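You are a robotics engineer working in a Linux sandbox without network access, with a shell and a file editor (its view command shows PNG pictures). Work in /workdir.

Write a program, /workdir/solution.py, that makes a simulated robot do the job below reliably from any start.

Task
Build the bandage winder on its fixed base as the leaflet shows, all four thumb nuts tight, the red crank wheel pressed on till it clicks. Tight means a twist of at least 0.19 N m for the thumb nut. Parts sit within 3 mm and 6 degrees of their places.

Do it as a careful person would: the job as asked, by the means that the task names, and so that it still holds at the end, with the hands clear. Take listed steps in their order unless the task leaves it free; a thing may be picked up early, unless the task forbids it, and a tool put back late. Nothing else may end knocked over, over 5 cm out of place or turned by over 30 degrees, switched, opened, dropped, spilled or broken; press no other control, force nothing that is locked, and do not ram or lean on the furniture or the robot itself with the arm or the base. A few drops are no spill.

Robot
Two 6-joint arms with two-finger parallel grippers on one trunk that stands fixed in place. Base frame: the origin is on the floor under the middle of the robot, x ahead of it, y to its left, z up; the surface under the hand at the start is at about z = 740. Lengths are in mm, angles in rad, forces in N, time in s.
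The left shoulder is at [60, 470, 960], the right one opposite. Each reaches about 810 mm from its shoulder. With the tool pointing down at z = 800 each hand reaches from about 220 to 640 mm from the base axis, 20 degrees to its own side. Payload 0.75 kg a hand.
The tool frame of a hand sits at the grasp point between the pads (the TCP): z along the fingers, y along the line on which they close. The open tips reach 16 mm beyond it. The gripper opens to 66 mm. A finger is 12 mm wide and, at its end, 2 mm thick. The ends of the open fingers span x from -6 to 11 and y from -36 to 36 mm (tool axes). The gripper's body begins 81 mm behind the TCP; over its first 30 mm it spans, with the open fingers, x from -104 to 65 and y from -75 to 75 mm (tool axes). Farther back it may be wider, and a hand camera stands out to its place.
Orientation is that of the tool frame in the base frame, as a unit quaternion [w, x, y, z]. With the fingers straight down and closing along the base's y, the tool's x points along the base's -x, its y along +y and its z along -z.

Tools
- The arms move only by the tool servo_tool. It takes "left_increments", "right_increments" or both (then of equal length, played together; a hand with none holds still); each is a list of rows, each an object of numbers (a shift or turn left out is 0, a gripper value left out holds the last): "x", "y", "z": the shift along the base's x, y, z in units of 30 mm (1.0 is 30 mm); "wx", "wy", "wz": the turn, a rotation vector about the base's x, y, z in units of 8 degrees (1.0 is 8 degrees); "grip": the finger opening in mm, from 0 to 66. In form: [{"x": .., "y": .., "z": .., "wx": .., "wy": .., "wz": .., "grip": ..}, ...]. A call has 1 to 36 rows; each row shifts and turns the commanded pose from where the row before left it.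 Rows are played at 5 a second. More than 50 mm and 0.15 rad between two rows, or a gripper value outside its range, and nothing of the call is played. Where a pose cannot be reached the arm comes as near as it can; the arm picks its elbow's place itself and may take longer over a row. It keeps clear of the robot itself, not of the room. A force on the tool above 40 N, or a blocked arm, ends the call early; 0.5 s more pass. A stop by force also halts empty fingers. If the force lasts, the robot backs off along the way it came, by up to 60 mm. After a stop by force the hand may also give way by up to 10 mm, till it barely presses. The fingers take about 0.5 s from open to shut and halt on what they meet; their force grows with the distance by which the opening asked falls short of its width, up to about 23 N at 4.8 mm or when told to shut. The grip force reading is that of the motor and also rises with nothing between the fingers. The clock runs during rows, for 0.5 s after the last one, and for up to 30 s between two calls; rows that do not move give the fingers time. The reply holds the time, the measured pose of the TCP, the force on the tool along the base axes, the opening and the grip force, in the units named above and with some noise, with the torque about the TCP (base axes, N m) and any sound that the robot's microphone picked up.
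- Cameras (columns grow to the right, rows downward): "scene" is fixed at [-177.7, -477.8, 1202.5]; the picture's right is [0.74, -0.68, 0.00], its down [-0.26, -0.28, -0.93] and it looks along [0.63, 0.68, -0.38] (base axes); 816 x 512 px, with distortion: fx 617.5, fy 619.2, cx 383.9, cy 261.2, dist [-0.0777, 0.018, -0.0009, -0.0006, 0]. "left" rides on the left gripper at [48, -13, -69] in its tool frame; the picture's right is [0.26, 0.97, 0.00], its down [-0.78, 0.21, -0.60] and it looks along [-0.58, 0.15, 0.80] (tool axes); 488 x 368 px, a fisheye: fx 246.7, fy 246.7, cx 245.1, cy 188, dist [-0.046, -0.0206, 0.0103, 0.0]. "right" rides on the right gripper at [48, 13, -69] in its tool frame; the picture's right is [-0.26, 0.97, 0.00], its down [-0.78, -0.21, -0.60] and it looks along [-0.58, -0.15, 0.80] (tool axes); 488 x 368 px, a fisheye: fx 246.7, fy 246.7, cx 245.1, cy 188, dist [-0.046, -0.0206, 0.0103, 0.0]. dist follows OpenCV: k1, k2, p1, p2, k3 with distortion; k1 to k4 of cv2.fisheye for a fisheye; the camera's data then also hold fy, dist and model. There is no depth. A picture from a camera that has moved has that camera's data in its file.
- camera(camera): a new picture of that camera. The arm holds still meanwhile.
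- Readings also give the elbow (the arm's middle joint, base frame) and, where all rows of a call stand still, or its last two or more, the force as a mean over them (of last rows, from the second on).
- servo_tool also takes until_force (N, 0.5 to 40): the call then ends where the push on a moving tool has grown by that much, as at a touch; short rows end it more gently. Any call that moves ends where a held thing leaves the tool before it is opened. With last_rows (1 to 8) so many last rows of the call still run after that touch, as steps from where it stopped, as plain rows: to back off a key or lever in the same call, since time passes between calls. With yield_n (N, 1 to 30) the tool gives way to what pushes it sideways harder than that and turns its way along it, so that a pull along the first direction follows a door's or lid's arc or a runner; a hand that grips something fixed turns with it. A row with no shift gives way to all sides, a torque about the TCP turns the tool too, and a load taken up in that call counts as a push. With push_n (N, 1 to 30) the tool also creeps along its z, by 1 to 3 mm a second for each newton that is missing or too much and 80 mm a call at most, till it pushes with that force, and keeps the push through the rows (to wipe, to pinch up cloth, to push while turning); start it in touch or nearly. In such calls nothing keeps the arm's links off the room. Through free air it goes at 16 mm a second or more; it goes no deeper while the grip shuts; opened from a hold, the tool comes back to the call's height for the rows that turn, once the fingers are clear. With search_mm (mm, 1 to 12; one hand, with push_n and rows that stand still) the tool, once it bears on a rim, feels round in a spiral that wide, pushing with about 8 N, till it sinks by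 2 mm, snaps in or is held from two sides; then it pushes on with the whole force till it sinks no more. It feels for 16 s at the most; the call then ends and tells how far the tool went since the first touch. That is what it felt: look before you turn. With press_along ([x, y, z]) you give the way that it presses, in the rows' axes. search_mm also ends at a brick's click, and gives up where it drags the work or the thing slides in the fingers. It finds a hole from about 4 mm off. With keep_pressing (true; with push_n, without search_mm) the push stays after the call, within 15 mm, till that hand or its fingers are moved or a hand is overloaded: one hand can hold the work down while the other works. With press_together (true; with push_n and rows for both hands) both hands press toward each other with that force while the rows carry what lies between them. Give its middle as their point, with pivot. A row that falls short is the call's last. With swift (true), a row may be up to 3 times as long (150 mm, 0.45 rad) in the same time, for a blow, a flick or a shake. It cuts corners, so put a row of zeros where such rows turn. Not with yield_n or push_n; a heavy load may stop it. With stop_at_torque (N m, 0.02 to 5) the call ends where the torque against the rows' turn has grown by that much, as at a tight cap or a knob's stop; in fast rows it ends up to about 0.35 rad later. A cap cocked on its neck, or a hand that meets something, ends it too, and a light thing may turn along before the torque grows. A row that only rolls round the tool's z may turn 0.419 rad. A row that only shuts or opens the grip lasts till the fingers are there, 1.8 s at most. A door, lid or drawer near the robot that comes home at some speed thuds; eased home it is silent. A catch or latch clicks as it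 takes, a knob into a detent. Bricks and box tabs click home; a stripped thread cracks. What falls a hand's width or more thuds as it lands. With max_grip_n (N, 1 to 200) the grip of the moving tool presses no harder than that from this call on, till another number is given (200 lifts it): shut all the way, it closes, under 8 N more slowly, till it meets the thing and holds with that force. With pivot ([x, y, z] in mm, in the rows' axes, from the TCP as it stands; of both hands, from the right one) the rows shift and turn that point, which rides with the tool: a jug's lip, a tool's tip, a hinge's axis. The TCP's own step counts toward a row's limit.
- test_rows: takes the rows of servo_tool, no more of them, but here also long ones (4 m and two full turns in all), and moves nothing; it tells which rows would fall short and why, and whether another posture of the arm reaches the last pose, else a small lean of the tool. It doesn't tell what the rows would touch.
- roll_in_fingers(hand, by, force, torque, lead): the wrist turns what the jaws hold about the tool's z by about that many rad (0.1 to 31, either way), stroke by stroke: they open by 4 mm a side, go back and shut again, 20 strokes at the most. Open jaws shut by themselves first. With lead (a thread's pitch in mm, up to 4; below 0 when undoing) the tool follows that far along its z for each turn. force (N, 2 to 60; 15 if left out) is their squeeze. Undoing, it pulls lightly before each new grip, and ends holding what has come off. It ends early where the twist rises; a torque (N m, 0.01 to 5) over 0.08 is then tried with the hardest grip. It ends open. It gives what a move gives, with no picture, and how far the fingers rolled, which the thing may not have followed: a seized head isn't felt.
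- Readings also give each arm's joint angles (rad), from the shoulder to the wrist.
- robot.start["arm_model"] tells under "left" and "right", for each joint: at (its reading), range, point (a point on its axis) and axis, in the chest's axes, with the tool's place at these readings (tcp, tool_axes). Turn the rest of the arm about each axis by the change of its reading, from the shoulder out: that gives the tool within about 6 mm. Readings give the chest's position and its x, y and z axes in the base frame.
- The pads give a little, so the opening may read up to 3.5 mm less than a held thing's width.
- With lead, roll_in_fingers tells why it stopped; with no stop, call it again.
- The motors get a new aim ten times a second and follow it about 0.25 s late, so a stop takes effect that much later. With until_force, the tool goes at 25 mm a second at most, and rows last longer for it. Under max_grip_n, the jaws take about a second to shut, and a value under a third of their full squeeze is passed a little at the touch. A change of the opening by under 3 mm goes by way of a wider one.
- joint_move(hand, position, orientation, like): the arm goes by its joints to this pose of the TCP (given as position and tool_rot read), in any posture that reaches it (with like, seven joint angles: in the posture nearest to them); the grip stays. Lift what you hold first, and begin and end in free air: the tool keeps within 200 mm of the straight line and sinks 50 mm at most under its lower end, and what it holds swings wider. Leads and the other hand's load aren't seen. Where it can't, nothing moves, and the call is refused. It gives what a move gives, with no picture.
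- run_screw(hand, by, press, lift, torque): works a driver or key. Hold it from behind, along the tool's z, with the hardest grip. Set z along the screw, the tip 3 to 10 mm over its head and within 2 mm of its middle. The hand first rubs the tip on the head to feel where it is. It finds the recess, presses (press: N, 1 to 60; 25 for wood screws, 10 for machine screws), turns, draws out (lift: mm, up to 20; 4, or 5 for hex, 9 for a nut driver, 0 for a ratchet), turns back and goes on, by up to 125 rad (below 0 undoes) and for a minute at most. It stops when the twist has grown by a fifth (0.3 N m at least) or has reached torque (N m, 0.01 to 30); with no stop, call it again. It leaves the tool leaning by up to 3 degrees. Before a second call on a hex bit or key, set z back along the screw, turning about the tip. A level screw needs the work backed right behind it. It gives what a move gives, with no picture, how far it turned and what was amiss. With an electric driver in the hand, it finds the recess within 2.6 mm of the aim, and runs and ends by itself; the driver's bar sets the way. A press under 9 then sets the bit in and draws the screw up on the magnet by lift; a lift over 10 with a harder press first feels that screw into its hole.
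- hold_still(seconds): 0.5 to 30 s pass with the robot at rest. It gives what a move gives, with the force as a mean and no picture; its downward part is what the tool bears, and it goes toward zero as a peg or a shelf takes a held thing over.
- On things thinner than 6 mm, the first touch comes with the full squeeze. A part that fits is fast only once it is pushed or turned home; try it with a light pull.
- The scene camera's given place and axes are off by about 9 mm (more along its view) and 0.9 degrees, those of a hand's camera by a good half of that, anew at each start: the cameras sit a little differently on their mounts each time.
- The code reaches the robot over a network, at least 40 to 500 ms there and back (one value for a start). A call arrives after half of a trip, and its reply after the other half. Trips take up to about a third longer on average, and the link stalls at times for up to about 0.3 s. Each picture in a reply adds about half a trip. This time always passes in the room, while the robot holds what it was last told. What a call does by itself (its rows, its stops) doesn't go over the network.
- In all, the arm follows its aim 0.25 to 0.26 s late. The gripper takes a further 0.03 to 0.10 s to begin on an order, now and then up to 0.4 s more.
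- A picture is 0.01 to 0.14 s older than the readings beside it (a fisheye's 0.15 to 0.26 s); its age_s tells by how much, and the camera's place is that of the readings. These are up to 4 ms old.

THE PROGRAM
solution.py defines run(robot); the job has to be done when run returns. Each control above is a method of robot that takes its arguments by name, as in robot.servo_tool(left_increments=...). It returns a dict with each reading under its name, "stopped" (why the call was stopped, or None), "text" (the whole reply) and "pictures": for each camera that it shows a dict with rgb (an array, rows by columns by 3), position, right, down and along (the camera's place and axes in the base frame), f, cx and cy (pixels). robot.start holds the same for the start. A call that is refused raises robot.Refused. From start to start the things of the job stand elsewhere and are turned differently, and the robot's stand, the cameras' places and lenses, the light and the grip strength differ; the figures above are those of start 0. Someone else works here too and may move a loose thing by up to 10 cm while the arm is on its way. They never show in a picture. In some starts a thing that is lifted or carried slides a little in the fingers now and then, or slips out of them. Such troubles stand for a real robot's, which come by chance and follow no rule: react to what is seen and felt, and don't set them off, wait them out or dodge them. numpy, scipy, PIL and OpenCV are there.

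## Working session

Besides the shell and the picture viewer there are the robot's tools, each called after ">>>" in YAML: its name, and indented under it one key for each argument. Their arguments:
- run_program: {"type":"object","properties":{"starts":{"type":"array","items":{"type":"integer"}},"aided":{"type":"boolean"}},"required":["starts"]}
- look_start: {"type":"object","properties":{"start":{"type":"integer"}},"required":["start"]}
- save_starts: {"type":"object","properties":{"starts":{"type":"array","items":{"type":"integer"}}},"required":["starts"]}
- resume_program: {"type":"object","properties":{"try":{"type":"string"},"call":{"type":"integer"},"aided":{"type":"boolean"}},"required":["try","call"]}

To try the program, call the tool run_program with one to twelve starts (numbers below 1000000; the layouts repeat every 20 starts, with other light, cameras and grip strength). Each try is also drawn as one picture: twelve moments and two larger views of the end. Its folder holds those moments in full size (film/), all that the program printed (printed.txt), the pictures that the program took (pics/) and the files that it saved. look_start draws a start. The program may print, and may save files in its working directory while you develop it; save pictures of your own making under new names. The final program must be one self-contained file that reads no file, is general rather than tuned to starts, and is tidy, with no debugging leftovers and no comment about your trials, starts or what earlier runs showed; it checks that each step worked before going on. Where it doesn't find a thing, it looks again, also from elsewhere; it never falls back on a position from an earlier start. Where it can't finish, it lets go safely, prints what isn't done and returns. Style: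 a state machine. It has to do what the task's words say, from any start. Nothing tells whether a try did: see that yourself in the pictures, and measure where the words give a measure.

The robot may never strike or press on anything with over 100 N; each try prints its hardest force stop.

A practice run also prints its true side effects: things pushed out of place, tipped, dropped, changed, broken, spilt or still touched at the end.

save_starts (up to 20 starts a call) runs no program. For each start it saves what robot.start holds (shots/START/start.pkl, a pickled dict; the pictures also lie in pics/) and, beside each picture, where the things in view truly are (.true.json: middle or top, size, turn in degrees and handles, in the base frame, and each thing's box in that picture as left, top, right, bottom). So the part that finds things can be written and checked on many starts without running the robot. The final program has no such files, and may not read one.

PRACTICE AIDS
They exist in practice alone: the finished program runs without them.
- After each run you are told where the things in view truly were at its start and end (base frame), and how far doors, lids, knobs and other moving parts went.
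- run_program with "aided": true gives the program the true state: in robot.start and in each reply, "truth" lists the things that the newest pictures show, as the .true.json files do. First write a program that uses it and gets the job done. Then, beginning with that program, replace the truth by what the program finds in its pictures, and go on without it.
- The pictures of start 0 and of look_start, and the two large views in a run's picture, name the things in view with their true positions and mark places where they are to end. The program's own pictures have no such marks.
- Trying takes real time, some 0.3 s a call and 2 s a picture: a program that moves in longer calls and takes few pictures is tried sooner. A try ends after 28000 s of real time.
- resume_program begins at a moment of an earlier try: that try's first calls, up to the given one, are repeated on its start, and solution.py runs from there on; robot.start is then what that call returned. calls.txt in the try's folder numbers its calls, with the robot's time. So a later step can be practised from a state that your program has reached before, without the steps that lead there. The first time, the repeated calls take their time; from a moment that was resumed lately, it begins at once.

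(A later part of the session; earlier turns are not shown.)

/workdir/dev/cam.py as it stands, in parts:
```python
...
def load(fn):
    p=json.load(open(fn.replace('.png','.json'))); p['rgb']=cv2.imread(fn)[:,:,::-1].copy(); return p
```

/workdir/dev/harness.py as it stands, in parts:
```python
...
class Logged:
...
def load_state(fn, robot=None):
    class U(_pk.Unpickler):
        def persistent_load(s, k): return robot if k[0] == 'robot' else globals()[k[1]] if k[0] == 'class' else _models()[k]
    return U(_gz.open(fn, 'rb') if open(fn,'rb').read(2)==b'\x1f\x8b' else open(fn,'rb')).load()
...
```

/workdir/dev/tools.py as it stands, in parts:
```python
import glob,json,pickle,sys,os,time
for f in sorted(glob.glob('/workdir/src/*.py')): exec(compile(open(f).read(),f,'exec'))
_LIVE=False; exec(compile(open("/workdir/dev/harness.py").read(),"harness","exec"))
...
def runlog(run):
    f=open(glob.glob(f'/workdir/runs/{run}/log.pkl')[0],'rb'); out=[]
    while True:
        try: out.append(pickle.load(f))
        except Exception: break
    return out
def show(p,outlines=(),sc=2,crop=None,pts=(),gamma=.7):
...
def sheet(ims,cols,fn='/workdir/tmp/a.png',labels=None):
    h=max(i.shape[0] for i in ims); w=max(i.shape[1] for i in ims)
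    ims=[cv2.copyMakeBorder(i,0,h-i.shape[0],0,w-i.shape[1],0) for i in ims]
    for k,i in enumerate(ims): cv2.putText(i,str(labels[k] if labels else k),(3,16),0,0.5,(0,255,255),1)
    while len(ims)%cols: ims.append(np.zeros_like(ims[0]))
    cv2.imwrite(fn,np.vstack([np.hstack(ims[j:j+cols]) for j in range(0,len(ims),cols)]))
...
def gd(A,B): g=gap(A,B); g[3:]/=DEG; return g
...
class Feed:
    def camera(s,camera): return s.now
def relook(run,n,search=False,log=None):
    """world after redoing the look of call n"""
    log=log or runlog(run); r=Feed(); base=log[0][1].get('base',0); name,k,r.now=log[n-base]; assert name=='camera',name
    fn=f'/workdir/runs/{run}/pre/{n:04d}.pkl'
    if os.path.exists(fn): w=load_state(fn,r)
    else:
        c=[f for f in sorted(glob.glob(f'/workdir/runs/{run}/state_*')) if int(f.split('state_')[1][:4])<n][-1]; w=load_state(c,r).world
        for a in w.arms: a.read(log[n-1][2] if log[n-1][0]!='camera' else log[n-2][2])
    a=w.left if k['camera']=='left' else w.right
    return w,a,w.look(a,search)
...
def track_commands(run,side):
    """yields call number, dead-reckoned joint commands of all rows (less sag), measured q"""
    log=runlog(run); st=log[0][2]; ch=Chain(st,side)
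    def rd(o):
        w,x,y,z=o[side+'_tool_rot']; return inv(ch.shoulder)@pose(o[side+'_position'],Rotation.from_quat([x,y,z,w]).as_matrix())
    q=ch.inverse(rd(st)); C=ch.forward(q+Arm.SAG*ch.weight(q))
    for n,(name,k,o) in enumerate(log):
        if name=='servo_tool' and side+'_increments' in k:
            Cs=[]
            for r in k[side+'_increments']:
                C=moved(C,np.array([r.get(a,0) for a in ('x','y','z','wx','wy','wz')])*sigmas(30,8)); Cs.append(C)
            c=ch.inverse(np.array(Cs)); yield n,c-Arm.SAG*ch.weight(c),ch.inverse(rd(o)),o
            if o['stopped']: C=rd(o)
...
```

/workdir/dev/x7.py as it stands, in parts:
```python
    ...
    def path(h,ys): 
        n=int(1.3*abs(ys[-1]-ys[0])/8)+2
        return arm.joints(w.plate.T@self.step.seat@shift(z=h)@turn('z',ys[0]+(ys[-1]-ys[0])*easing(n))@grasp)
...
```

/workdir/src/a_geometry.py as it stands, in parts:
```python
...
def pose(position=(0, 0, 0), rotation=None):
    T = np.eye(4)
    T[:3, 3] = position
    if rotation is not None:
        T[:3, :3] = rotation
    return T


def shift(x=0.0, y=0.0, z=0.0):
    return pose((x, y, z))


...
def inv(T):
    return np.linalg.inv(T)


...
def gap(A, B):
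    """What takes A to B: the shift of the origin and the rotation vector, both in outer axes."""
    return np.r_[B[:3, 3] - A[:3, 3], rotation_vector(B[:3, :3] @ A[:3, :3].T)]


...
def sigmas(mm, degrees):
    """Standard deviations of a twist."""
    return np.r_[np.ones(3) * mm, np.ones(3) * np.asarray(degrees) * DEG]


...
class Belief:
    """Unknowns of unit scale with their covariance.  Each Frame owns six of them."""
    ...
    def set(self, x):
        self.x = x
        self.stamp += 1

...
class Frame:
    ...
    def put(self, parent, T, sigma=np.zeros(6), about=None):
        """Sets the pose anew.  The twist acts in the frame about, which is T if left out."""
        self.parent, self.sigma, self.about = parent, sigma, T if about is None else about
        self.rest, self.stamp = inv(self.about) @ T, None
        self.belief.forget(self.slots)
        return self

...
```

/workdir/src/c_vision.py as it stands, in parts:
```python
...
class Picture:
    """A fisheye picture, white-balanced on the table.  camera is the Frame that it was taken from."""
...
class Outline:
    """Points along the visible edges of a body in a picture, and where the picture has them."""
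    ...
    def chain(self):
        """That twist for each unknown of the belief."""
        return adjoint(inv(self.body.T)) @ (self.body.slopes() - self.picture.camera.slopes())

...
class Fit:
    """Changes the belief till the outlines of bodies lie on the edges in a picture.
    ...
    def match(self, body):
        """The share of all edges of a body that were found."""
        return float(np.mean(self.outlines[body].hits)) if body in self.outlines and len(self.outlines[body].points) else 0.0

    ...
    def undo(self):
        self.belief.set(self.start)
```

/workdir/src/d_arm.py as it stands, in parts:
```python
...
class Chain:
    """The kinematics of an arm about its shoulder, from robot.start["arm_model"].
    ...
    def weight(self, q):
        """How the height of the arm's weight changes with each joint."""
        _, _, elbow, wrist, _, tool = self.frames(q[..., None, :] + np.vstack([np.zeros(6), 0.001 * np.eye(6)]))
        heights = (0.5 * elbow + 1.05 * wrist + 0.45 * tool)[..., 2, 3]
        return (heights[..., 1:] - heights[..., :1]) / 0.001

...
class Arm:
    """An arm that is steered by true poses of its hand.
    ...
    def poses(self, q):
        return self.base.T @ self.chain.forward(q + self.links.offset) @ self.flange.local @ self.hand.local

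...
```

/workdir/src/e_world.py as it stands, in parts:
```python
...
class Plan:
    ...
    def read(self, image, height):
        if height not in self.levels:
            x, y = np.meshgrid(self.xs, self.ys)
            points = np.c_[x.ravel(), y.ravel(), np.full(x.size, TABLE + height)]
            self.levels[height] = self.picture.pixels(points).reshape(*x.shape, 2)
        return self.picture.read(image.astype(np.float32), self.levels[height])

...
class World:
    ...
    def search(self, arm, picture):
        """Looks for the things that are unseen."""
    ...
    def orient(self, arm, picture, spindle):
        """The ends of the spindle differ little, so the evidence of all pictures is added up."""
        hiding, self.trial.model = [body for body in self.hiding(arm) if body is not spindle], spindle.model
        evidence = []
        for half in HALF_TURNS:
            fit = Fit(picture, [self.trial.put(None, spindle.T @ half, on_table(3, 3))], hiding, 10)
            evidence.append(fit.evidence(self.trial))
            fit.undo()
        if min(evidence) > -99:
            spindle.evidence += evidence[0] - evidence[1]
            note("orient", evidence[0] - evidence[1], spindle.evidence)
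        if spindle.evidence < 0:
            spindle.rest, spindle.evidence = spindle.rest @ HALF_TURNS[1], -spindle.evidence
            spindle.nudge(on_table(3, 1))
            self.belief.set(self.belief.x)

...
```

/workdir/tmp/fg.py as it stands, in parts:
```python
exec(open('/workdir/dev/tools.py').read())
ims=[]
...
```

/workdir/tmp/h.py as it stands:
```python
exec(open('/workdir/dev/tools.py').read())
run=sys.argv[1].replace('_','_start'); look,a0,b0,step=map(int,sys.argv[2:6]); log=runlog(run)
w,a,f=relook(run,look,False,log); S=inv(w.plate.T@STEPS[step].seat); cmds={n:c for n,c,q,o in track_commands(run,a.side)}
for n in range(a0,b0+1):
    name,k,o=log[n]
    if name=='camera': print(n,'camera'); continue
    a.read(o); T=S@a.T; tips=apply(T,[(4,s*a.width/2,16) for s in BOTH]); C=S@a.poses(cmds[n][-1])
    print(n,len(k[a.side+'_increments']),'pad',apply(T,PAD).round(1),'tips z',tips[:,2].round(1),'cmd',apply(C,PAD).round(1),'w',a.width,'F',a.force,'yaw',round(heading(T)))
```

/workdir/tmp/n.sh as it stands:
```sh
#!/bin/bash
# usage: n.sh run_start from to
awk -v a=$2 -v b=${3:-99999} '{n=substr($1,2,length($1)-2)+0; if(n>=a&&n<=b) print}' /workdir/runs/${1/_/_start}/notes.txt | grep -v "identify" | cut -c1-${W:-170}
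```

View /workdir/tmp/a.png

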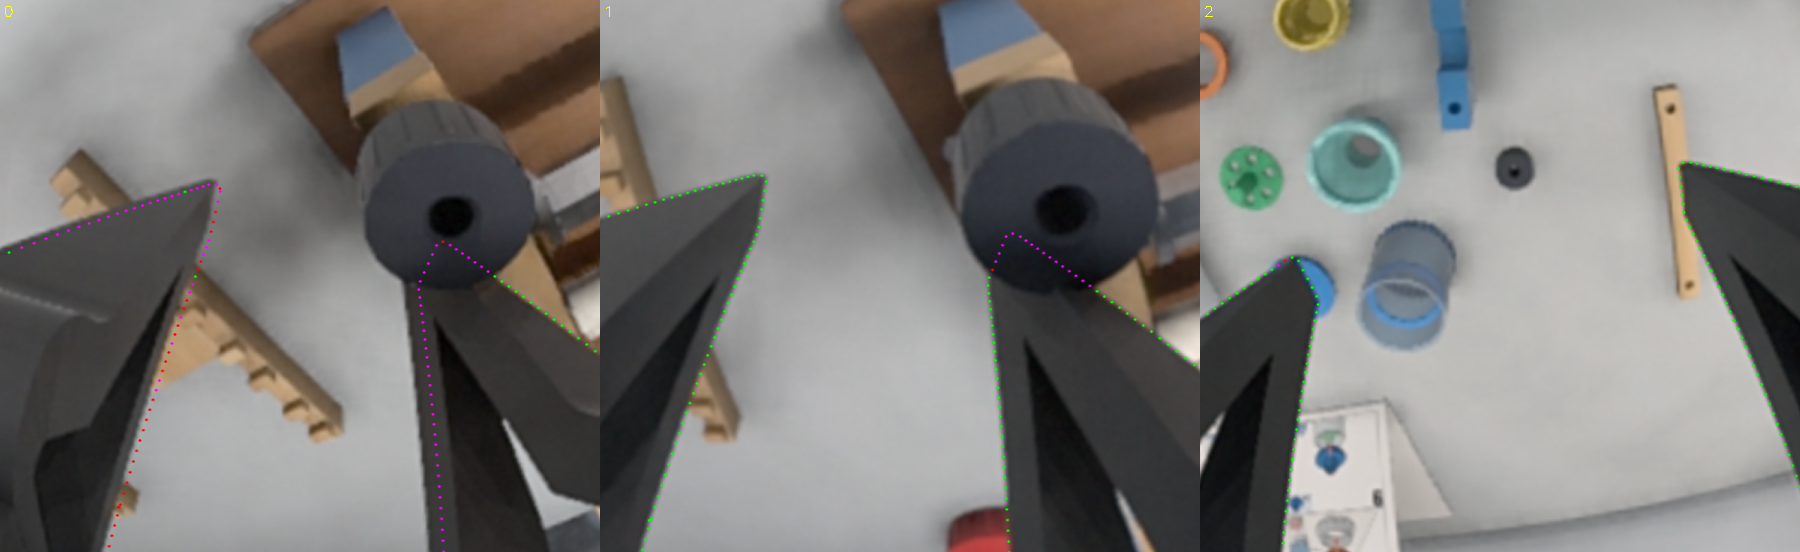

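```bash
cd /workdir && export OMP_NUM_THREADS=1; cat > tmp/fm.py <<'EOF'
exec(open('/workdir/dev/tools.py').read())
import itertools
for run in sys.argv[1:]:
    f=open(f'/workdir/runs/{run}/log.pkl','rb'); log=[pickle.load(f) for _ in range(60)]
    r=Feed(); r.start=log[0][2]; w=World(r); out={'left':[],'right':[]}
    for n,k,o in log[1:]:
        if n=='servo_tool':
            for a in w.arms: a.read(o)
        else:
            a=getattr(w,k['camera']); p=Picture(o['pictures'][a.side],a.camera); p.valid[250:]=False
            if len(out[a.side])>=7 or (a.width<60 and len(out[a.side])<4): continue
            c0=a.camera.local; a.camera.put(a.hand,c0,sigmas(3,.3)); m0=np.mean([np.mean(Outline(p,b,a.fingers).search(2).hits) for b in a.fingers])
            fit=Fit(p,a.fingers,a.fingers); d=(a.camera.local-c0)[:3,3]; m1=np.mean([fit.match(b) for b in a.fingers]); fit.undo(); a.camera.put(a.hand,c0)
            out[a.side].append((m0,m1,*d))
    for s,v in out.items(): v=np.array(v); print(run,s,'m0',np.median(v[:,0]).round(2),'m1',np.median(v[:,1]).round(2),'d',np.median(v[:,2:],axis=0).round(1),'sd',v[:,2:].std(axis=0).round(1))
EOF
python tmp/fm.py $(ls runs | grep ^018)
```

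```text
018_start0 left m0 0.87 m1 0.86 d [ 0.1 -0.1  0.1] sd [0.  0.  0.1]
018_start0 right m0 0.9 m1 0.89 d [0.1 0.  0.2] sd [0.  0.  0.2]
018_start1 left m0 0.85 m1 0.85 d [ 0. -0.  0.] sd [0.3 0.1 0.5]
018_start1 right m0 0.89 m1 0.89 d [-0.1 -0.1  0.1] sd [0.  0.  0.2]
018_start10 left m0 0.87 m1 0.87 d [-0.  -0.1  0.1] sd [0.  0.  0.2]
018_start10 right m0 0.62 m1 0.74 d [ 1.8 -1.  -5.4] sd [1.4 0.1 3.8]
018_start11 left m0 0.84 m1 0.84 d [ 0.1 -0.   0.1] sd [0.6 0.4 1.7]
018_start11 right m0 0.94 m1 0.93 d [-0.   0.   0.2] sd [0.2 0.  0.1]
018_start2 left m0 0.9 m1 0.9 d [-0.1  0.1  0.1] sd [0.  0.  0.2]
018_start2 right m0 0.74 m1 0.73 d [ 0.1 -0.  -0.1] sd [0.1 0.  0.3]
018_start3 left m0 0.61 m1 0.61 d [-0.1 -0.2  0.2] sd [0.2 0.6 0.1]
018_start3 right m0 0.79 m1 0.79 d [ 0.  -0.1  0.1] sd [0.1 0.  0. ]
018_start4 left m0 0.9 m1 0.91 d [ 0.  -0.1  0.1] sd [0.1 0.  0.1]
018_start4 right m0 0.76 m1 0.75 d [-0.   0.  -0.1] sd [0.2 0.1 0.4]
018_start5 left m0 0.83 m1 0.83 d [-0.   0.1  0.1] sd [0.1 0.  0.3]
018_start5 right m0 0.77 m1 0.77 d [ 0.  -0.1 -0.1] sd [0.3 0.3 0.5]
018_start6 left m0 0.83 m1 0.83 d [ 0.   0.  -0.1] sd [0.  0.  0.1]
018_start6 right m0 0.8 m1 0.8 d [-0. -0. -0.] sd [0.  0.  0.1]
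018_start7 left m0 0.85 m1 0.85 d [ 0.  -0.   0.1] sd [0.1 0.  0.4]
018_start7 right m0 0.83 m1 0.83 d [-0. -0.  0.] sd [0.1 0.  0.4]
018_start8 left m0 0.81 m1 0.81 d [ 0.  0. -0.] sd [0.  0.  0.1]
018_start8 right m0 0.78 m1 0.78 d [ 0.  -0.1  0. ] sd [0.  0.  0.1]
018_start9 left m0 0.76 m1 0.77 d [ 0.1 -0.1  0. ] sd [0.1 0.1 0.1]
018_start9 right m0 0.86 m1 0.85 d [-0.  -0.   0.1] sd [0.2 0.  0.6]
```

```bash
cd /workdir && export OMP_NUM_THREADS=1; cat > tmp/fm2.py <<'EOF'
exec(open('/workdir/dev/tools.py').read())
ims=[];lab=[]
for run,side in (('018_start3','left'),('018_start10','right'),('018_start2','right'),('018_start9','left')):
    st=pickle.load(open(f'/workdir/runs/{run}/log.pkl','rb'))[2]; r=Feed(); r.start=st; a=Arm(r,Belief(),side); data=st['pictures'][side]
    axes=Rotation.from_matrix(np.array([data["right"],data["down"],data["along"]]).T).as_matrix(); T0=inv(a.reading)@pose(data['position'],axes)
    p=Picture(data,a.camera); p.valid[250:]=False
    ims.append(show(p,[Outline(p,b,a.fingers).search(2) for b in a.fingers],sc=1.8,crop=(0,70,488,290)))
    res=[]
    for d in [(0,0,0),(0,0,8),(0,0,-8),(4,0,0),(-4,0,0),(0,4,0),(0,-4,0)]:
        a.camera.put(a.hand,T0@shift(*d),sigmas(5,.4)); fit=Fit(p,a.fingers,a.fingers); res.append((np.mean([fit.match(b) for b in a.fingers]),a.camera.local))
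        print(run,side,d,round(res[-1][0],2),[round(fit.match(b),2) for b in a.fingers],gd(T0,a.camera.local))
    a.camera.put(a.hand,max(res,key=lambda r:r[0])[1]); ims.append(show(p,[Outline(p,b,a.fingers).search(2) for b in a.fingers],sc=1.8,crop=(0,70,488,290)))
sheet(ims[:4],2)
EOF
python tmp/fm2.py
```

```text
018_start3 left (0, 0, 0) 0.6 [0.76, 0.43] [ 4.34 -3.69 -3.2   0.21 -0.07 -0.41]
018_start3 left (0, 0, 8) 0.63 [0.76, 0.5] [ 3.88 -3.79 -2.13  0.22 -0.02 -0.43]
018_start3 left (0, 0, -8) 0.72 [0.73, 0.72] [  7.33  -2.7  -11.04  -0.15  -0.04   0.06]
018_start3 left (4, 0, 0) 0.68 [0.79, 0.57] [ 3.59 -0.53 -0.27 -0.1   0.03  0.35]
018_start3 left (-4, 0, 0) 0.63 [0.79, 0.47] [ 4.19 -3.87 -2.86  0.19 -0.06 -0.46]
018_start3 left (0, 4, 0) 0.72 [0.73, 0.72] [  7.24  -2.69 -10.9   -0.15  -0.03   0.05]
018_start3 left (0, -4, 0) 0.62 [0.78, 0.47] [ 4.21 -3.78 -2.78  0.22 -0.1  -0.44]
018_start10 right (0, 0, 0) 0.64 [0.4, 0.88] [ 0.53 -1.97 -2.11 -0.21 -0.08  0.5 ]
018_start10 right (0, 0, 8) 0.4 [0.25, 0.56] [-1.81 -1.1   4.18 -0.14 -0.03  0.19]
018_start10 right (0, 0, -8) 0.77 [0.69, 0.85] [ 2.41 -3.2  -7.92 -0.08  0.06  0.19]
018_start10 right (4, 0, 0) 0.63 [0.41, 0.86] [ 0.09 -1.61 -0.77 -0.22 -0.1   0.6 ]
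018_start10 right (-4, 0, 0) 0.77 [0.7, 0.84] [ 2.38 -3.27 -7.82 -0.11  0.06  0.17]
018_start10 right (0, 4, 0) 0.78 [0.7, 0.85] [ 2.34 -3.21 -7.86 -0.08  0.09  0.19]
018_start10 right (0, -4, 0) 0.63 [0.4, 0.86] [ 0.19 -1.71 -0.9  -0.23 -0.13  0.57]
018_start2 right (0, 0, 0) 0.75 [0.71, 0.78] [ 6.   -0.11 -7.19  0.16 -0.04 -0.24]
018_start2 right (0, 0, 8) 0.68 [0.52, 0.84] [ 3.08  1.4   0.42 -0.11 -0.1   0.35]
018_start2 right (0, 0, -8) 0.75 [0.71, 0.78] [ 6.07 -0.13 -7.35  0.15 -0.05 -0.24]
018_start2 right (4, 0, 0) 0.75 [0.71, 0.8] [ 5.97 -0.03 -7.17  0.19 -0.03 -0.21]
018_start2 right (-4, 0, 0) 0.75 [0.71, 0.8] [ 6.02 -0.19 -7.21  0.13 -0.05 -0.26]
018_start2 right (0, 4, 0) 0.75 [0.71, 0.8] [ 5.98 -0.12 -7.24  0.16 -0.02 -0.24]
018_start2 right (0, -4, 0) 0.68 [0.53, 0.84] [ 3.25  1.36  0.2  -0.11 -0.15  0.34]
018_start9 left (0, 0, 0) 0.77 [0.8, 0.75] [ 0.63 -2.1  -5.55  0.08 -0.13 -0.25]
018_start9 left (0, 0, 8) 0.78 [0.8, 0.75] [ 0.58 -2.11 -5.45  0.07 -0.12 -0.25]
018_start9 left (0, 0, -8) 0.77 [0.8, 0.75] [ 0.67 -2.09 -5.63  0.09 -0.14 -0.25]
018_start9 left (4, 0, 0) 0.78 [0.8, 0.76] [ 0.65 -2.04 -5.56  0.1  -0.14 -0.23]
018_start9 left (-4, 0, 0) 0.77 [0.8, 0.75] [ 0.61 -2.16 -5.52  0.05 -0.13 -0.27]
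018_start9 left (0, 4, 0) 0.77 [0.8, 0.75] [ 0.61 -2.09 -5.56  0.08 -0.12 -0.25]
018_start9 left (0, -4, 0) 0.78 [0.8, 0.75] [ 0.64 -2.12 -5.51  0.07 -0.15 -0.25]
```

View /workdir/tmp/a.png

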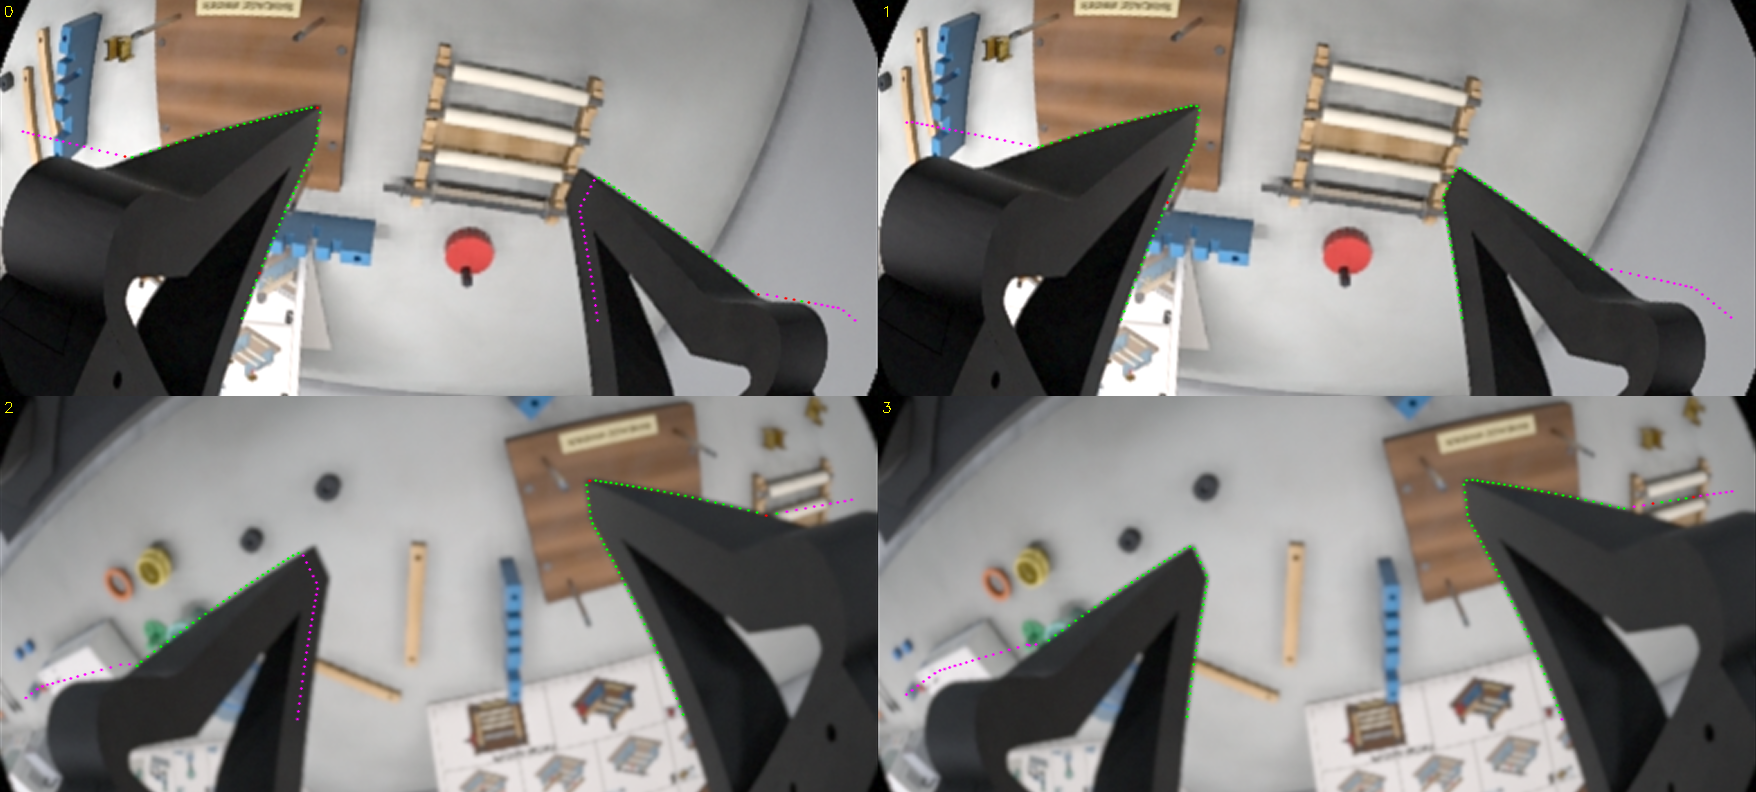

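```bash
cd /workdir && export OMP_NUM_THREADS=1; sed -i "s/,'cmd',apply(C,PAD).round(1)//" tmp/h.py; python tmp/h.py 018_7 906 893 907 11 | cut -c1-200; W=130 tmp/n.sh 018_7 878 907 | grep -v -E "load|step"; W=170 tmp/n.sh 018_7 312 385 | grep -v load
```

```text
893 3 pad [-0.1  3.3 20.5] tips z [14.3 14.6] w 22.3 F [-3.4  3.1  4.3] yaw 101
894 3 pad [ 0.5  3.3 20.5] tips z [14.3 14.6] w 22.3 F [3.2 0.8 7.5] yaw 89
895 3 pad [ 1.3  3.3 20.4] tips z [14.2 14.5] w 22.3 F [ 6.  -1.9  8.5] yaw 77
896 3 pad [ 1.8  3.  20.3] tips z [14.1 14.5] w 22.3 F [ 7.8 -2.9  7. ] yaw 65
897 3 pad [ 2.3  2.6 20.2] tips z [14.  14.4] w 22.3 F [1.3 1.4 5.2] yaw 53
898 3 pad [ 2.7  2.2 20.2] tips z [14.  14.4] w 22.3 F [ 5.7 -1.4  4.1] yaw 41
899 3 pad [ 3.2  1.4 20. ] tips z [13.8 14.2] w 22.3 F [10.9 -4.2  6. ] yaw 29
900 3 pad [ 3.2  0.9 20.1] tips z [13.9 14.3] w 22.3 F [ 6.7 -1.5  0.8] yaw 17
901 3 pad [ 3.3  0.3 20. ] tips z [13.8 14.2] w 22.3 F [13.9 -7.   3.4] yaw 4
902 3 pad [ 3.2 -0.4 20. ] tips z [13.8 14.2] w 22.3 F [13.2 -7.6  2.1] yaw -8
903 3 pad [ 3. -1. 20.] tips z [13.9 14.1] w 22.3 F [14.4 -8.5 -0.2] yaw -20
904 36 pad [0.  6.3 5.5] tips z [-0.5 -0.4] w 39.1 F [11.3 -4.7 -0.5] yaw -111
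905 12 pad [-2.8 26.9  4.3] tips z [-1.4 -2.1] w 38.8 F [-19.7  20.9   0.2] yaw -42
906 camera
907 9 pad [-3.  27.9  4.7] tips z [-1.  -1.6] w 39.2 F [ 1.1 -0.2  4.2] yaw -42
[903]   stroke 340 False 2.58 22.3 [14.4 -8.5 -0.2] [-0.09 -0.03  0.04]
[906]   nut 0.83 [-0.    0.76  1.49] 1.63
[907] TROUBLE the left arm was stopped: stopped in row 4 (left hand): the force on the tool passed its limit at 40 N (the readings
[907] STATE recover far left nut 2088 459
[312]   near 0.46 [-0.71  0.23 -0.21 -0.14 -0.28  0.36]
[314]   at [-1.62  1.86 -1.88  0.55  0.3  -0.06]
[315]   width 14.9 31.4
[316] STATE carry right clamp bar 911 262
[316]   seating 0.59
[318]   look 0.41 0.73 14.9 [-0.83 -2.34 48.41 -0.87 -0.19 46.22]
[318] STATE insert right clamp bar 916 267
[320]   look 0.41 0.78 14.9 [-0.23  0.62 32.12 -0.24  0.39 30.78]
[321]   hover [ 1.2  -0.73 24.16  1.2  -1.08 24.51]
[322]   hover [-2.18  0.42 28.28 -2.18  0.8  28.13]
[323]   hover [ 1.26 -0.78 24.42  1.26 -0.96 25.06]
[324]   down [-0.46  1.74 21.73 -0.46  1.24 20.88] [1.6 0.2 5.2]
[325]   rubbed [ 1.3  -2.51  3.07  1.28 -1.46  5.06]
[326]   look 0.0 0.77 14.9 [ 1.3  -2.41  2.93  1.28 -1.4   4.94]
[326] TROUBLE the bar is not in the fingers as it should be
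[326] STATE recover right clamp bar 942 279
[327] STATE stop_over right clamp bar 951 279
[327] stopover 1.25 [320.  170.  739.9] -120.0
[329]   look 0.53 0.55 14.9 
[331]   down [-0.82  0.49 -0.02 -0.2   0.28 -0.23]
[334] STATE choose right clamp bar 970 286
[334] route right clamp bar 1.11 left True False [317.19 162.45 757.5 ] [ 0.17  0.3  -0.94]
[334] STATE pick right clamp bar 970 287
[337]   seen loose [ -32.2   -55.08    0.1    -0.     -0.   -179.83]
[337] TROUBLE the bar is not where it was
[337] STATE recover right clamp bar 984 290
[340] STATE choose right clamp bar 991 292
[340] route right clamp bar 1.18 left True False [292.01 119.44 757.6 ] [-0.17 -0.3  -0.94]
[340] STATE pick right clamp bar 991 293
[343]   seen loose [ 0.05 -0.13  0.    0.    0.   -0.  ]
[345]   near 0.98 [ 0.21  1.24  0.66  0.21 -0.19 -0.02]
[347]   at [-0.86 -0.75 -1.54 -0.02  0.12  0.19]
[348]   width 15.0 31.0
[349] STATE carry right clamp bar 1016 294
[349]   seating 0.56
[352]   look 0.71 0.9 15.0 [-0.42 -2.58 48.4  -0.43 -1.15 47.62]
[352] STATE insert right clamp bar 1029 299
[354]   look 0.8 0.96 15.0 [ 0.57 -0.29 30.63  0.57 -0.14 31.32]
[355]   hover [ 0.1   0.23 27.84  0.1   0.72 27.93]
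[356]   down [-0.92 -0.69 17.55 -0.92 -0.94 17.27] [ 1.3 -2.4  3.5]
[357]   look 0.84 0.96 15.0 [-1.1  -0.73 17.77 -1.1  -0.81 17.44]
[357] STATE pass_shoulder right clamp bar 1042 304
[359]   look 0.48 0.85 15.0 [-1.7   0.47  3.63 -1.71  0.78  2.36]
[359]   swung 2.8 1 [-1.7   0.47  3.63 -1.71  0.78  2.36] [-3.1  4.5  0.7]
[359] STATE push_home right clamp bar 1052 308
[360]   home [-1.86  0.53  1.9  -1.86  0.56  0.9 ] [-3.2  4.8  4.4]
[361]   look 0.51 0.83 15.0 [-2.07  0.66  1.75 -2.08  0.57  1.25]
[361] STATE release right clamp bar 1058 313
[363] STATE check right clamp bar 1067 313
[364]   mounted 0.73 0.88 [-0.52  0.7   0.73 -0.52  0.39  0.31]
[364] STATE choose far right nut 1067 315
[364] route far right nut 3.01 left True False [278.16 -71.76 758.05] [-0.17 -0.44 -0.88]
[364] STATE pick far right nut 1067 322
[367]   seen loose [0.26 0.59 0.   0.   0.   0.14]
[369]   near 1.0 [-0.83 -0.61  0.61  0.23 -0.14 -0.22]
[371]   at [-0.48  0.01 -0.46 -0.18 -0.02  0.23]
[372]   width 23.6 30.7
[373] STATE carry far right nut 1101 324
[373]   seating 2.38
[376]   look 0.77 0.82 23.6 [-0.   -1.68 30.87]
[376] STATE insert far right nut 1114 326
[378]   look 0.77 0.84 23.6 [ 0.75  0.9  23.61]
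[379]   hover [-0.   -0.97 16.2 ]
[380]   hover [-0.73  0.6  17.25]
[381] TROUBLE the left arm was stopped: stopped in row 7 (left hand): the force on the tool passed its limit at 40 N (the readings are from after the stop); the commanded
[381] STATE recover far right nut 1126 329
[381] STATE release far right nut 1126 329
[383] STATE check far right nut 1130 329
[384]   mounted 0.95 0.86 [0.15 0.07 7.73]
[384] STATE run_down far right nut 1130 332
[384]   tighten 190 145 [-0.47  0.   -0.88] 7.73
```

```bash
cd /workdir && export OMP_NUM_THREADS=1; cat > tmp/b1.py <<'EOF'
exec(open('/workdir/dev/tools.py').read())
import re
data={}
for run in sys.argv[1:]:
    notes=open(f'runs/{run}/notes.txt').read().split('\n'); free=set()
    for l in notes:
        m=re.match(r'\[(\d+)\]\s+(\w+)',l)
        if m:
            n=int(m[1])
            if m[2]=='hover': free.add(n)
            if m[2] in('near','seen','mounted','nut'): free.add(n-1)
            if m[2]=='at': free.add(n-1)
            if m[2]=='STATE' and 'insert' in l: free|={n-1,n+1}
    log=runlog(run); rl=runlog; runlog=lambda r: log
    for side in('left','right'):
        rows=[]; last=None; ch=Chain(log[0][2],side)
        for n,c,q,o in track_commands(run,side):
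            rows.append((n,n in free,bool(o['stopped']),c,q,ch.weight(q),o[side+'_gripper_width']))
        data[run,side]=rows
    runlog=rl
pickle.dump(data,open('tmp/b1.pkl','wb'))
EOF
python tmp/b1.py $(ls runs | grep ^018); cat > tmp/b2.py <<'EOF'
import pickle,numpy as np
np.set_printoptions(precision=1,suppress=True,linewidth=170)
data=pickle.load(open('tmp/b1.pkl','rb'))
for key,rows in data.items():
    out=[]
    for j in (0,1,2,4):
        ev=[]; lq=None
        for n,free,stop,c,q,w,wd in rows:
            if stop: ev.append(None)
            if lq is not None and free and abs(q[j]-lq[j])>.003:
                dc=np.diff(c[:,j]); nz=np.flatnonzero(np.abs(dc)>.0004); d=np.sign(dc[nz[-1]]) if len(nz) else np.sign(q[j]-lq[j])
                if d==np.sign(q[j]-lq[j]) : ev.append((d,c[-1,j]-q[j],q,w[j]))
            lq=q
        b=[( (a[1]-e[1])*a[0]/2*1000,abs(a[3])) for a,e in zip(ev,ev[1:]) if a and e and a[0]!=e[0] and np.abs(a[2]-e[2])[:5].max()<.2]
        b=np.array(b) if b else np.zeros((1,2)); out.append(f'j{j} n{len(b)} {np.percentile(b[:,0],[20,50,80])}')
        if j==1: out.append(f'r={np.corrcoef(b.T)[0,1]:.2f}' if len(b)>4 else '')
    print(key[0][9:],key[1],*out)
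EOF
python tmp/b2.py
```

```text
0 left j0 n10 [1.  1.2 2.1] j1 n7 [16.4 19.2 20.7] r=-0.01 j2 n10 [3.6 6.3 8.7] j4 n11 [-2.   1.5  5.3]
0 right j0 n1 [0. 0. 0.] j1 n1 [0. 0. 0.]  j2 n1 [0. 0. 0.] j4 n1 [0. 0. 0.]
1 left j0 n19 [1.2 1.7 2.4] j1 n12 [20.2 21.3 21.9] r=-0.05 j2 n17 [2.8 5.8 7.6] j4 n12 [-1.2  2.7  5.1]
1 right j0 n3 [1.3 1.5 1.9] j1 n1 [29.4 29.4 29.4]  j2 n1 [3.8 3.8 3.8] j4 n1 [0. 0. 0.]
10 left j0 n16 [1.1 1.6 2.4] j1 n10 [18.  19.  19.6] r=0.30 j2 n13 [3.1 5.1 9.4] j4 n12 [0.2 3.3 6.4]
10 right j0 n8 [0.7 2.1 2.5] j1 n3 [25.5 26.1 27.6]  j2 n7 [ 0.3  4.9 12.7] j4 n5 [-3.3 -1.5  5.9]
11 left j0 n16 [0.9 2.1 2.8] j1 n9 [19.6 22.7 24.8] r=0.18 j2 n16 [3.  4.4 8.1] j4 n15 [0.4 2.8 3.4]
11 right j0 n4 [1.3 1.8 2.5] j1 n1 [16.3 16.3 16.3]  j2 n1 [2.9 2.9 2.9] j4 n1 [0. 0. 0.]
2 left j0 n2 [2.5 2.7 2.9] j1 n1 [0. 0. 0.]  j2 n1 [8.1 8.1 8.1] j4 n1 [3.7 3.7 3.7]
2 right j0 n1 [0. 0. 0.] j1 n1 [0. 0. 0.]  j2 n1 [0. 0. 0.] j4 n1 [0.7 0.7 0.7]
3 left j0 n15 [0.2 1.6 2.3] j1 n7 [18.3 20.  20.6] r=0.42 j2 n16 [0.7 4.1 7.1] j4 n12 [0.8 3.  4.8]
3 right j0 n7 [1.1 2.2 2.3] j1 n6 [15.3 18.3 22.2] r=-0.90 j2 n7 [-7.2 -3.4  6.5] j4 n5 [-5.8 -2.9  3.9]
4 left j0 n10 [1.9 2.5 3.1] j1 n10 [19.9 20.9 22.6] r=-0.11 j2 n15 [2.7 5.4 5.5] j4 n11 [0.2 0.5 2.4]
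4 right j0 n7 [0.4 1.4 2.5] j1 n4 [19.  21.9 24.1]  j2 n5 [-3.3  2.   2.4] j4 n3 [1.7 6.8 7. ]
5 left j0 n11 [0.4 1.1 1.7] j1 n4 [22.  22.3 22.7]  j2 n8 [0.5 2.6 4.4] j4 n5 [-0.3  0.5  2.1]
5 right j0 n1 [0. 0. 0.] j1 n1 [0. 0. 0.]  j2 n1 [4.8 4.8 4.8] j4 n1 [0. 0. 0.]
6 left j0 n21 [1.1 1.5 2. ] j1 n11 [19.1 21.  23.4] r=0.09 j2 n17 [ 4.   6.7 10.4] j4 n13 [0.5 2.6 4.7]
6 right j0 n3 [2.6 2.8 3.2] j1 n2 [18.6 21.1 23.5]  j2 n3 [2.4 4.  4.5] j4 n2 [-1.  -0.2  0.6]
7 left j0 n21 [1.5 2.1 2.5] j1 n13 [17.3 18.5 19.9] r=0.18 j2 n26 [1.5 3.6 6.5] j4 n15 [-3.1  1.2  4.7]
7 right j0 n1 [0.3 0.3 0.3] j1 n1 [0. 0. 0.]  j2 n2 [2.3 2.4 2.4] j4 n1 [-6. -6. -6.]
8 left j0 n2 [1.3 1.6 1.8] j1 n1 [23.3 23.3 23.3]  j2 n1 [6.9 6.9 6.9] j4 n1 [0.2 0.2 0.2]
8 right j0 n1 [0.3 0.3 0.3] j1 n1 [0. 0. 0.]  j2 n1 [0. 0. 0.] j4 n1 [0. 0. 0.]
9 left j0 n20 [0.7 1.2 1.9] j1 n10 [14.9 17.3 19.7] r=0.38 j2 n20 [-2.3  2.   6.2] j4 n11 [-0.7  2.4  5.7]
9 right j0 n10 [0.8 1.4 1.8] j1 n5 [18.5 20.4 21.9] r=0.37 j2 n6 [0.3 3.9 5.3] j4 n3 [1.9 2.4 3.6]
```

```bash
cd /workdir && export OMP_NUM_THREADS=1; cat > tmp/rp.py <<'EOF'
# replay states of a run with the logged replies: rp.py 018_3 from_call to_call
exec(open('/workdir/dev/tools.py').read().replace('/workdir/src/',os.environ.get('SRC','/workdir/src')+'/') if (os:=__import__('os')) else '')
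run=sys.argv[1].replace('_','_start'); a0,b0=int(sys.argv[2]),int(sys.argv[3]); log=runlog(run); base=log[0][1].get('base',0)
class Done(Exception): pass
class Rep:
    def __getattr__(s,name):
        if name.startswith('__'): raise AttributeError
        def call(**k):
            Logged.count+=1
            if Logged.count>b0: raise Done
            assert log[Logged.count-base][0]==name,(Logged.count,name); return log[Logged.count-base][2]
        return call
fn=[f for f in sorted(glob.glob(f'/workdir/runs/{run}/state_*'),key=os.path.getmtime) if int(f.split('state_')[1][:4])<=a0][-1]
Logged.count=int(fn.split('state_')[1][:4]); job=load_state(fn,Rep()); VERBOSE=True; state=job.next
_push=Arm.push
def push(s,path,*a,**k):
    q0=s.q; c0=s.command; lag=_push(s,path,*a,**k); f=lambda v:(v*1000).round().astype(int)
    if Logged.count>=a0: print(Logged.count,len(path),'want',f(path[-1]-q0),'lag0',f(c0-q0),'lag',f(lag),'miss',f(s.q-path[-1]),'mm',gap(s.poses(path[-1]),s.T)[:3].round(1),'bend',round(s.q[2]-s.chain.lean,2))
    return lag
if not os.environ.get('Q'): Arm.push=push
try:
    while state:
        try: state=getattr(job,state)()
        except Trouble as e: print('TROUBLE',e); job.failures+=1; state='recover'
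except Done: pass
EOF
SRC=/workdir/bak/src_018 python tmp/rp.py 018_3 305 311 | grep -v "^load" | cut -c1-190;  SRC=/workdir/bak/src_018 python tmp/rp.py 018_7 318 325 | grep -v "^load"| cut -c1-190
```

```text
306 2 want [ -2   8  19  -5 -24  17] lag0 [ 2 19  3 -2  0  3] lag [-3 19  7 -3 -3  3] miss [ -4   2 -17   4   8  -6] mm [-0.1  2.3  3.9] bend 0.48
  look 0.93 0.96 22.6 [-2.33  0.08 24.58]
308 2 want [  3   2  30  -7 -25  14] lag0 [-2 18 12 -4 -6  5] lag [ 3 19  7 -3 -3  3] miss [  1   3 -15   4  11  -4] mm [ 1.1 -0.1  2.5] bend 0.49
  hover [ 0.16  1.08 16.98]
309 1 want [ -1  -3  15  -4 -11   4] lag0 [ 3 18 11 -4 -6  4] lag [ -3 -19   7  -3  -3   3] miss [  1 -10  35  -9 -22  11] mm [-1.7 -1.3 -4.1] bend 0.54
  hover [ 1.28 -1.77 10.45]
310 1 want [ -1  10 -35   9  22 -11] lag0 [ -3 -16  -4   0   4   0] lag [-3 19 -7  3  3 -3] miss [  1   3 -13   4   9  -2] mm [ 1.3 -0.4  1.8] bend 0.5
  hover [ 0.46  1.28 16.28]
TROUBLE the right arm was stopped: stopped in row 7 (right hand): the force on the tool passed its limit at 40 N (the readings are from after the stop); the commanded pose is now the measure
319 3 want [ -3  22   6  14 -22 -16] lag0 [-3 21  5 -1 -2  1] lag [-3 19  7  3 -3 -3] miss [ 1  5 -5 -1  2  1] mm [-0.  -0.7 -1.2] bend 0.8
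  look 0.41 0.78 14.9 [-0.23  0.62 32.12 -0.24  0.39 30.78]
321 1 want [-3  7  1  9 -4 -3] lag0 [-3 18  8  3 -4 -3] lag [-3 19  7  3 -3 -3] miss [ 2  2  3 -3  2 -1] mm [-1.1  0.7 -2.2] bend 0.81
  hover [ 1.2  -0.73 24.16  1.2  -1.08 24.51]
322 1 want [-2 -2 -3  3 -2  1] lag0 [-3 18  6  4 -4 -3] lag [ -3 -19  -7   3  -3   3] miss [-4  1 -7  5 -1 -2] mm [ 2.2 -0.4  1.7] bend 0.8
  hover [-2.18  0.42 28.28 -2.18  0.8  28.13]
323 1 want [ 4 -1  7 -5  1  2] lag0 [ -2 -19  -5   2  -3   4] lag [  3 -19   7  -3   3   3] miss [ 0  0  5  2  0 -2] mm [-1.2  0.8 -1.8] bend 0.81
  hover [ 1.26 -0.78 24.42  1.26 -0.96 25.06]
324 5 want [  0  13   9  -5 -25  10] lag0 [  3 -19   5  -4   3   3] lag [ 3 19  7 -3 -3  3] miss [ 2 -6 -8 -2  7 -3] mm [ 0.3 -1.5  5.8] bend 0.81
  down [-0.46  1.74 21.73 -0.46  1.24 20.88] [1.6 0.2 5.2]
  rubbed [ 1.3  -2.51  3.07  1.28 -1.46  5.06]
```

```bash
cd /workdir && export OMP_NUM_THREADS=1; SRC=/workdir/bak/src_018 python tmp/rp.py 018_7 832 905 | grep -v -E "^load|step" | awk '$2!=2 || NR%9==0' | cut -c1-190 | tail -32
```

```text
  tighten 140 -200 [ 0.  0. -1.] 6.09
  stroke 340 False 6.09 22.2 [ 3.8 -2.6  5.1] [0.1  0.1  0.01]
  nut 0.91 [-0.25  0.26  5.6 ] 5.15
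  stroke 340 False 5.6 23.9 [ 1.4 -1.4 -2.7] [ 0.19 -0.12  0.02]
  nut 0.92 [-0.19  0.23  4.53] 4.66
835 2 want [   1    9   -4    5   12 -210] lag0 [ 6 -7 -3  7 13  1] lag [ -3 -19   7   3  -3  -3] miss [ -3  -8   2  -2 -10  -3] mm [3.  0.5 3.9] bend 0.72
  stroke 340 False 4.53 22.0 [ 6.5 -3.8  6.2] [-0.09 -0.06  0.01]
839 45 want [  -1    9   -6    0   18 5935] lag0 [-1 29  1  1 15  1] lag [  3 -19   7  -3  -3   3] miss [  3 -11  20  -4  -6  -1] mm [-2.8  0.7  0.3] bend 0.74
  nut 0.89 [-0.01  0.15  3.38] 3.59
841 1 want [ -3  11 -19   5   5   1] lag0 [  2 -16   1  -2  -1   3] lag [-3 19 -7  3  3  3] miss [-2 -4 -3  4 -2  4] mm [ 1.6 -0.3  3.1] bend 0.72
845 2 want [  -2    5    3   -1   -1 -216] lag0 [-3 21  1  1 -1 -5] lag [-3 19 -7  3  3 -3] miss [ 1 -5 -3  0  0  2] mm [ 0.9 -1.1  3.7] bend 0.71
854 2 want [   1   16  -18   -3    8 -212] lag0 [ -3  32 -20  -4   8  -5] lag [ 3 19 -7 -3  3 -3] miss [  2 -15  17  -3  -7   2] mm [-1.1  0.3  3.3] bend 0.66
863 2 want [   2    6    0    2   -1 -213] lag0 [ 4 -8 -2  0  1 -4] lag [  3 -19   7   3  -3  -3] miss [ -2 -17  21  -1 -17  -2] mm [0.4 1.1 3.3] bend 0.7
  stroke 340 False 3.38 23.6 [11.5 -6.8 -0.7] [ 0.16 -0.04  0.02]
872 45 want [  -1    7   -3    1    7 5935] lag0 [ -1 -12   3   1   4   1] lag [  3 -19   7  -3  -3   3] miss [ 2  1 10 -6 -2  0] mm [-2.   1.3 -3.4] bend 0.74
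  nut 0.87 [-0.15  0.22  2.58] 2.43
882 2 want [  -6   21  -13    1    6 -220] lag0 [ -9  35 -11   4   3 -11] lag [-3 19 -7  3  3 -3] miss [  6 -21  13  -1  -5   4] mm [-1.7 -2.8  8.2] bend 0.7
891 2 want [   3   32  -36    2   14 -211] lag0 [  4  52 -46   0  19  -4] lag [  3 -19   7  -3  -3  -3] miss [ -3 -39  47  -2 -23   1] mm [-1.8  3.1  7.9] bend 0.69
900 2 want [   5   12    1    0    4 -209] lag0 [ 9 -3  1 -4  6  1] lag [  3 -19   7  -3  -3  -3] miss [ -5 -19  11   0 -16  -2] mm [3.3 1.1 7.3] bend 0.72
  stroke 340 False 2.58 22.3 [14.4 -8.5 -0.2] [-0.09 -0.03  0.04]
905 45 want [   0   19  -12   -1   21 5928] lag0 [ 0  0 -5 -1 18 -6] lag [  3 -19   7  -3  -3   3] miss [-28   3  24 -32  39 -52] mm [-2.  26.2 -8.3] bend 0.75
```

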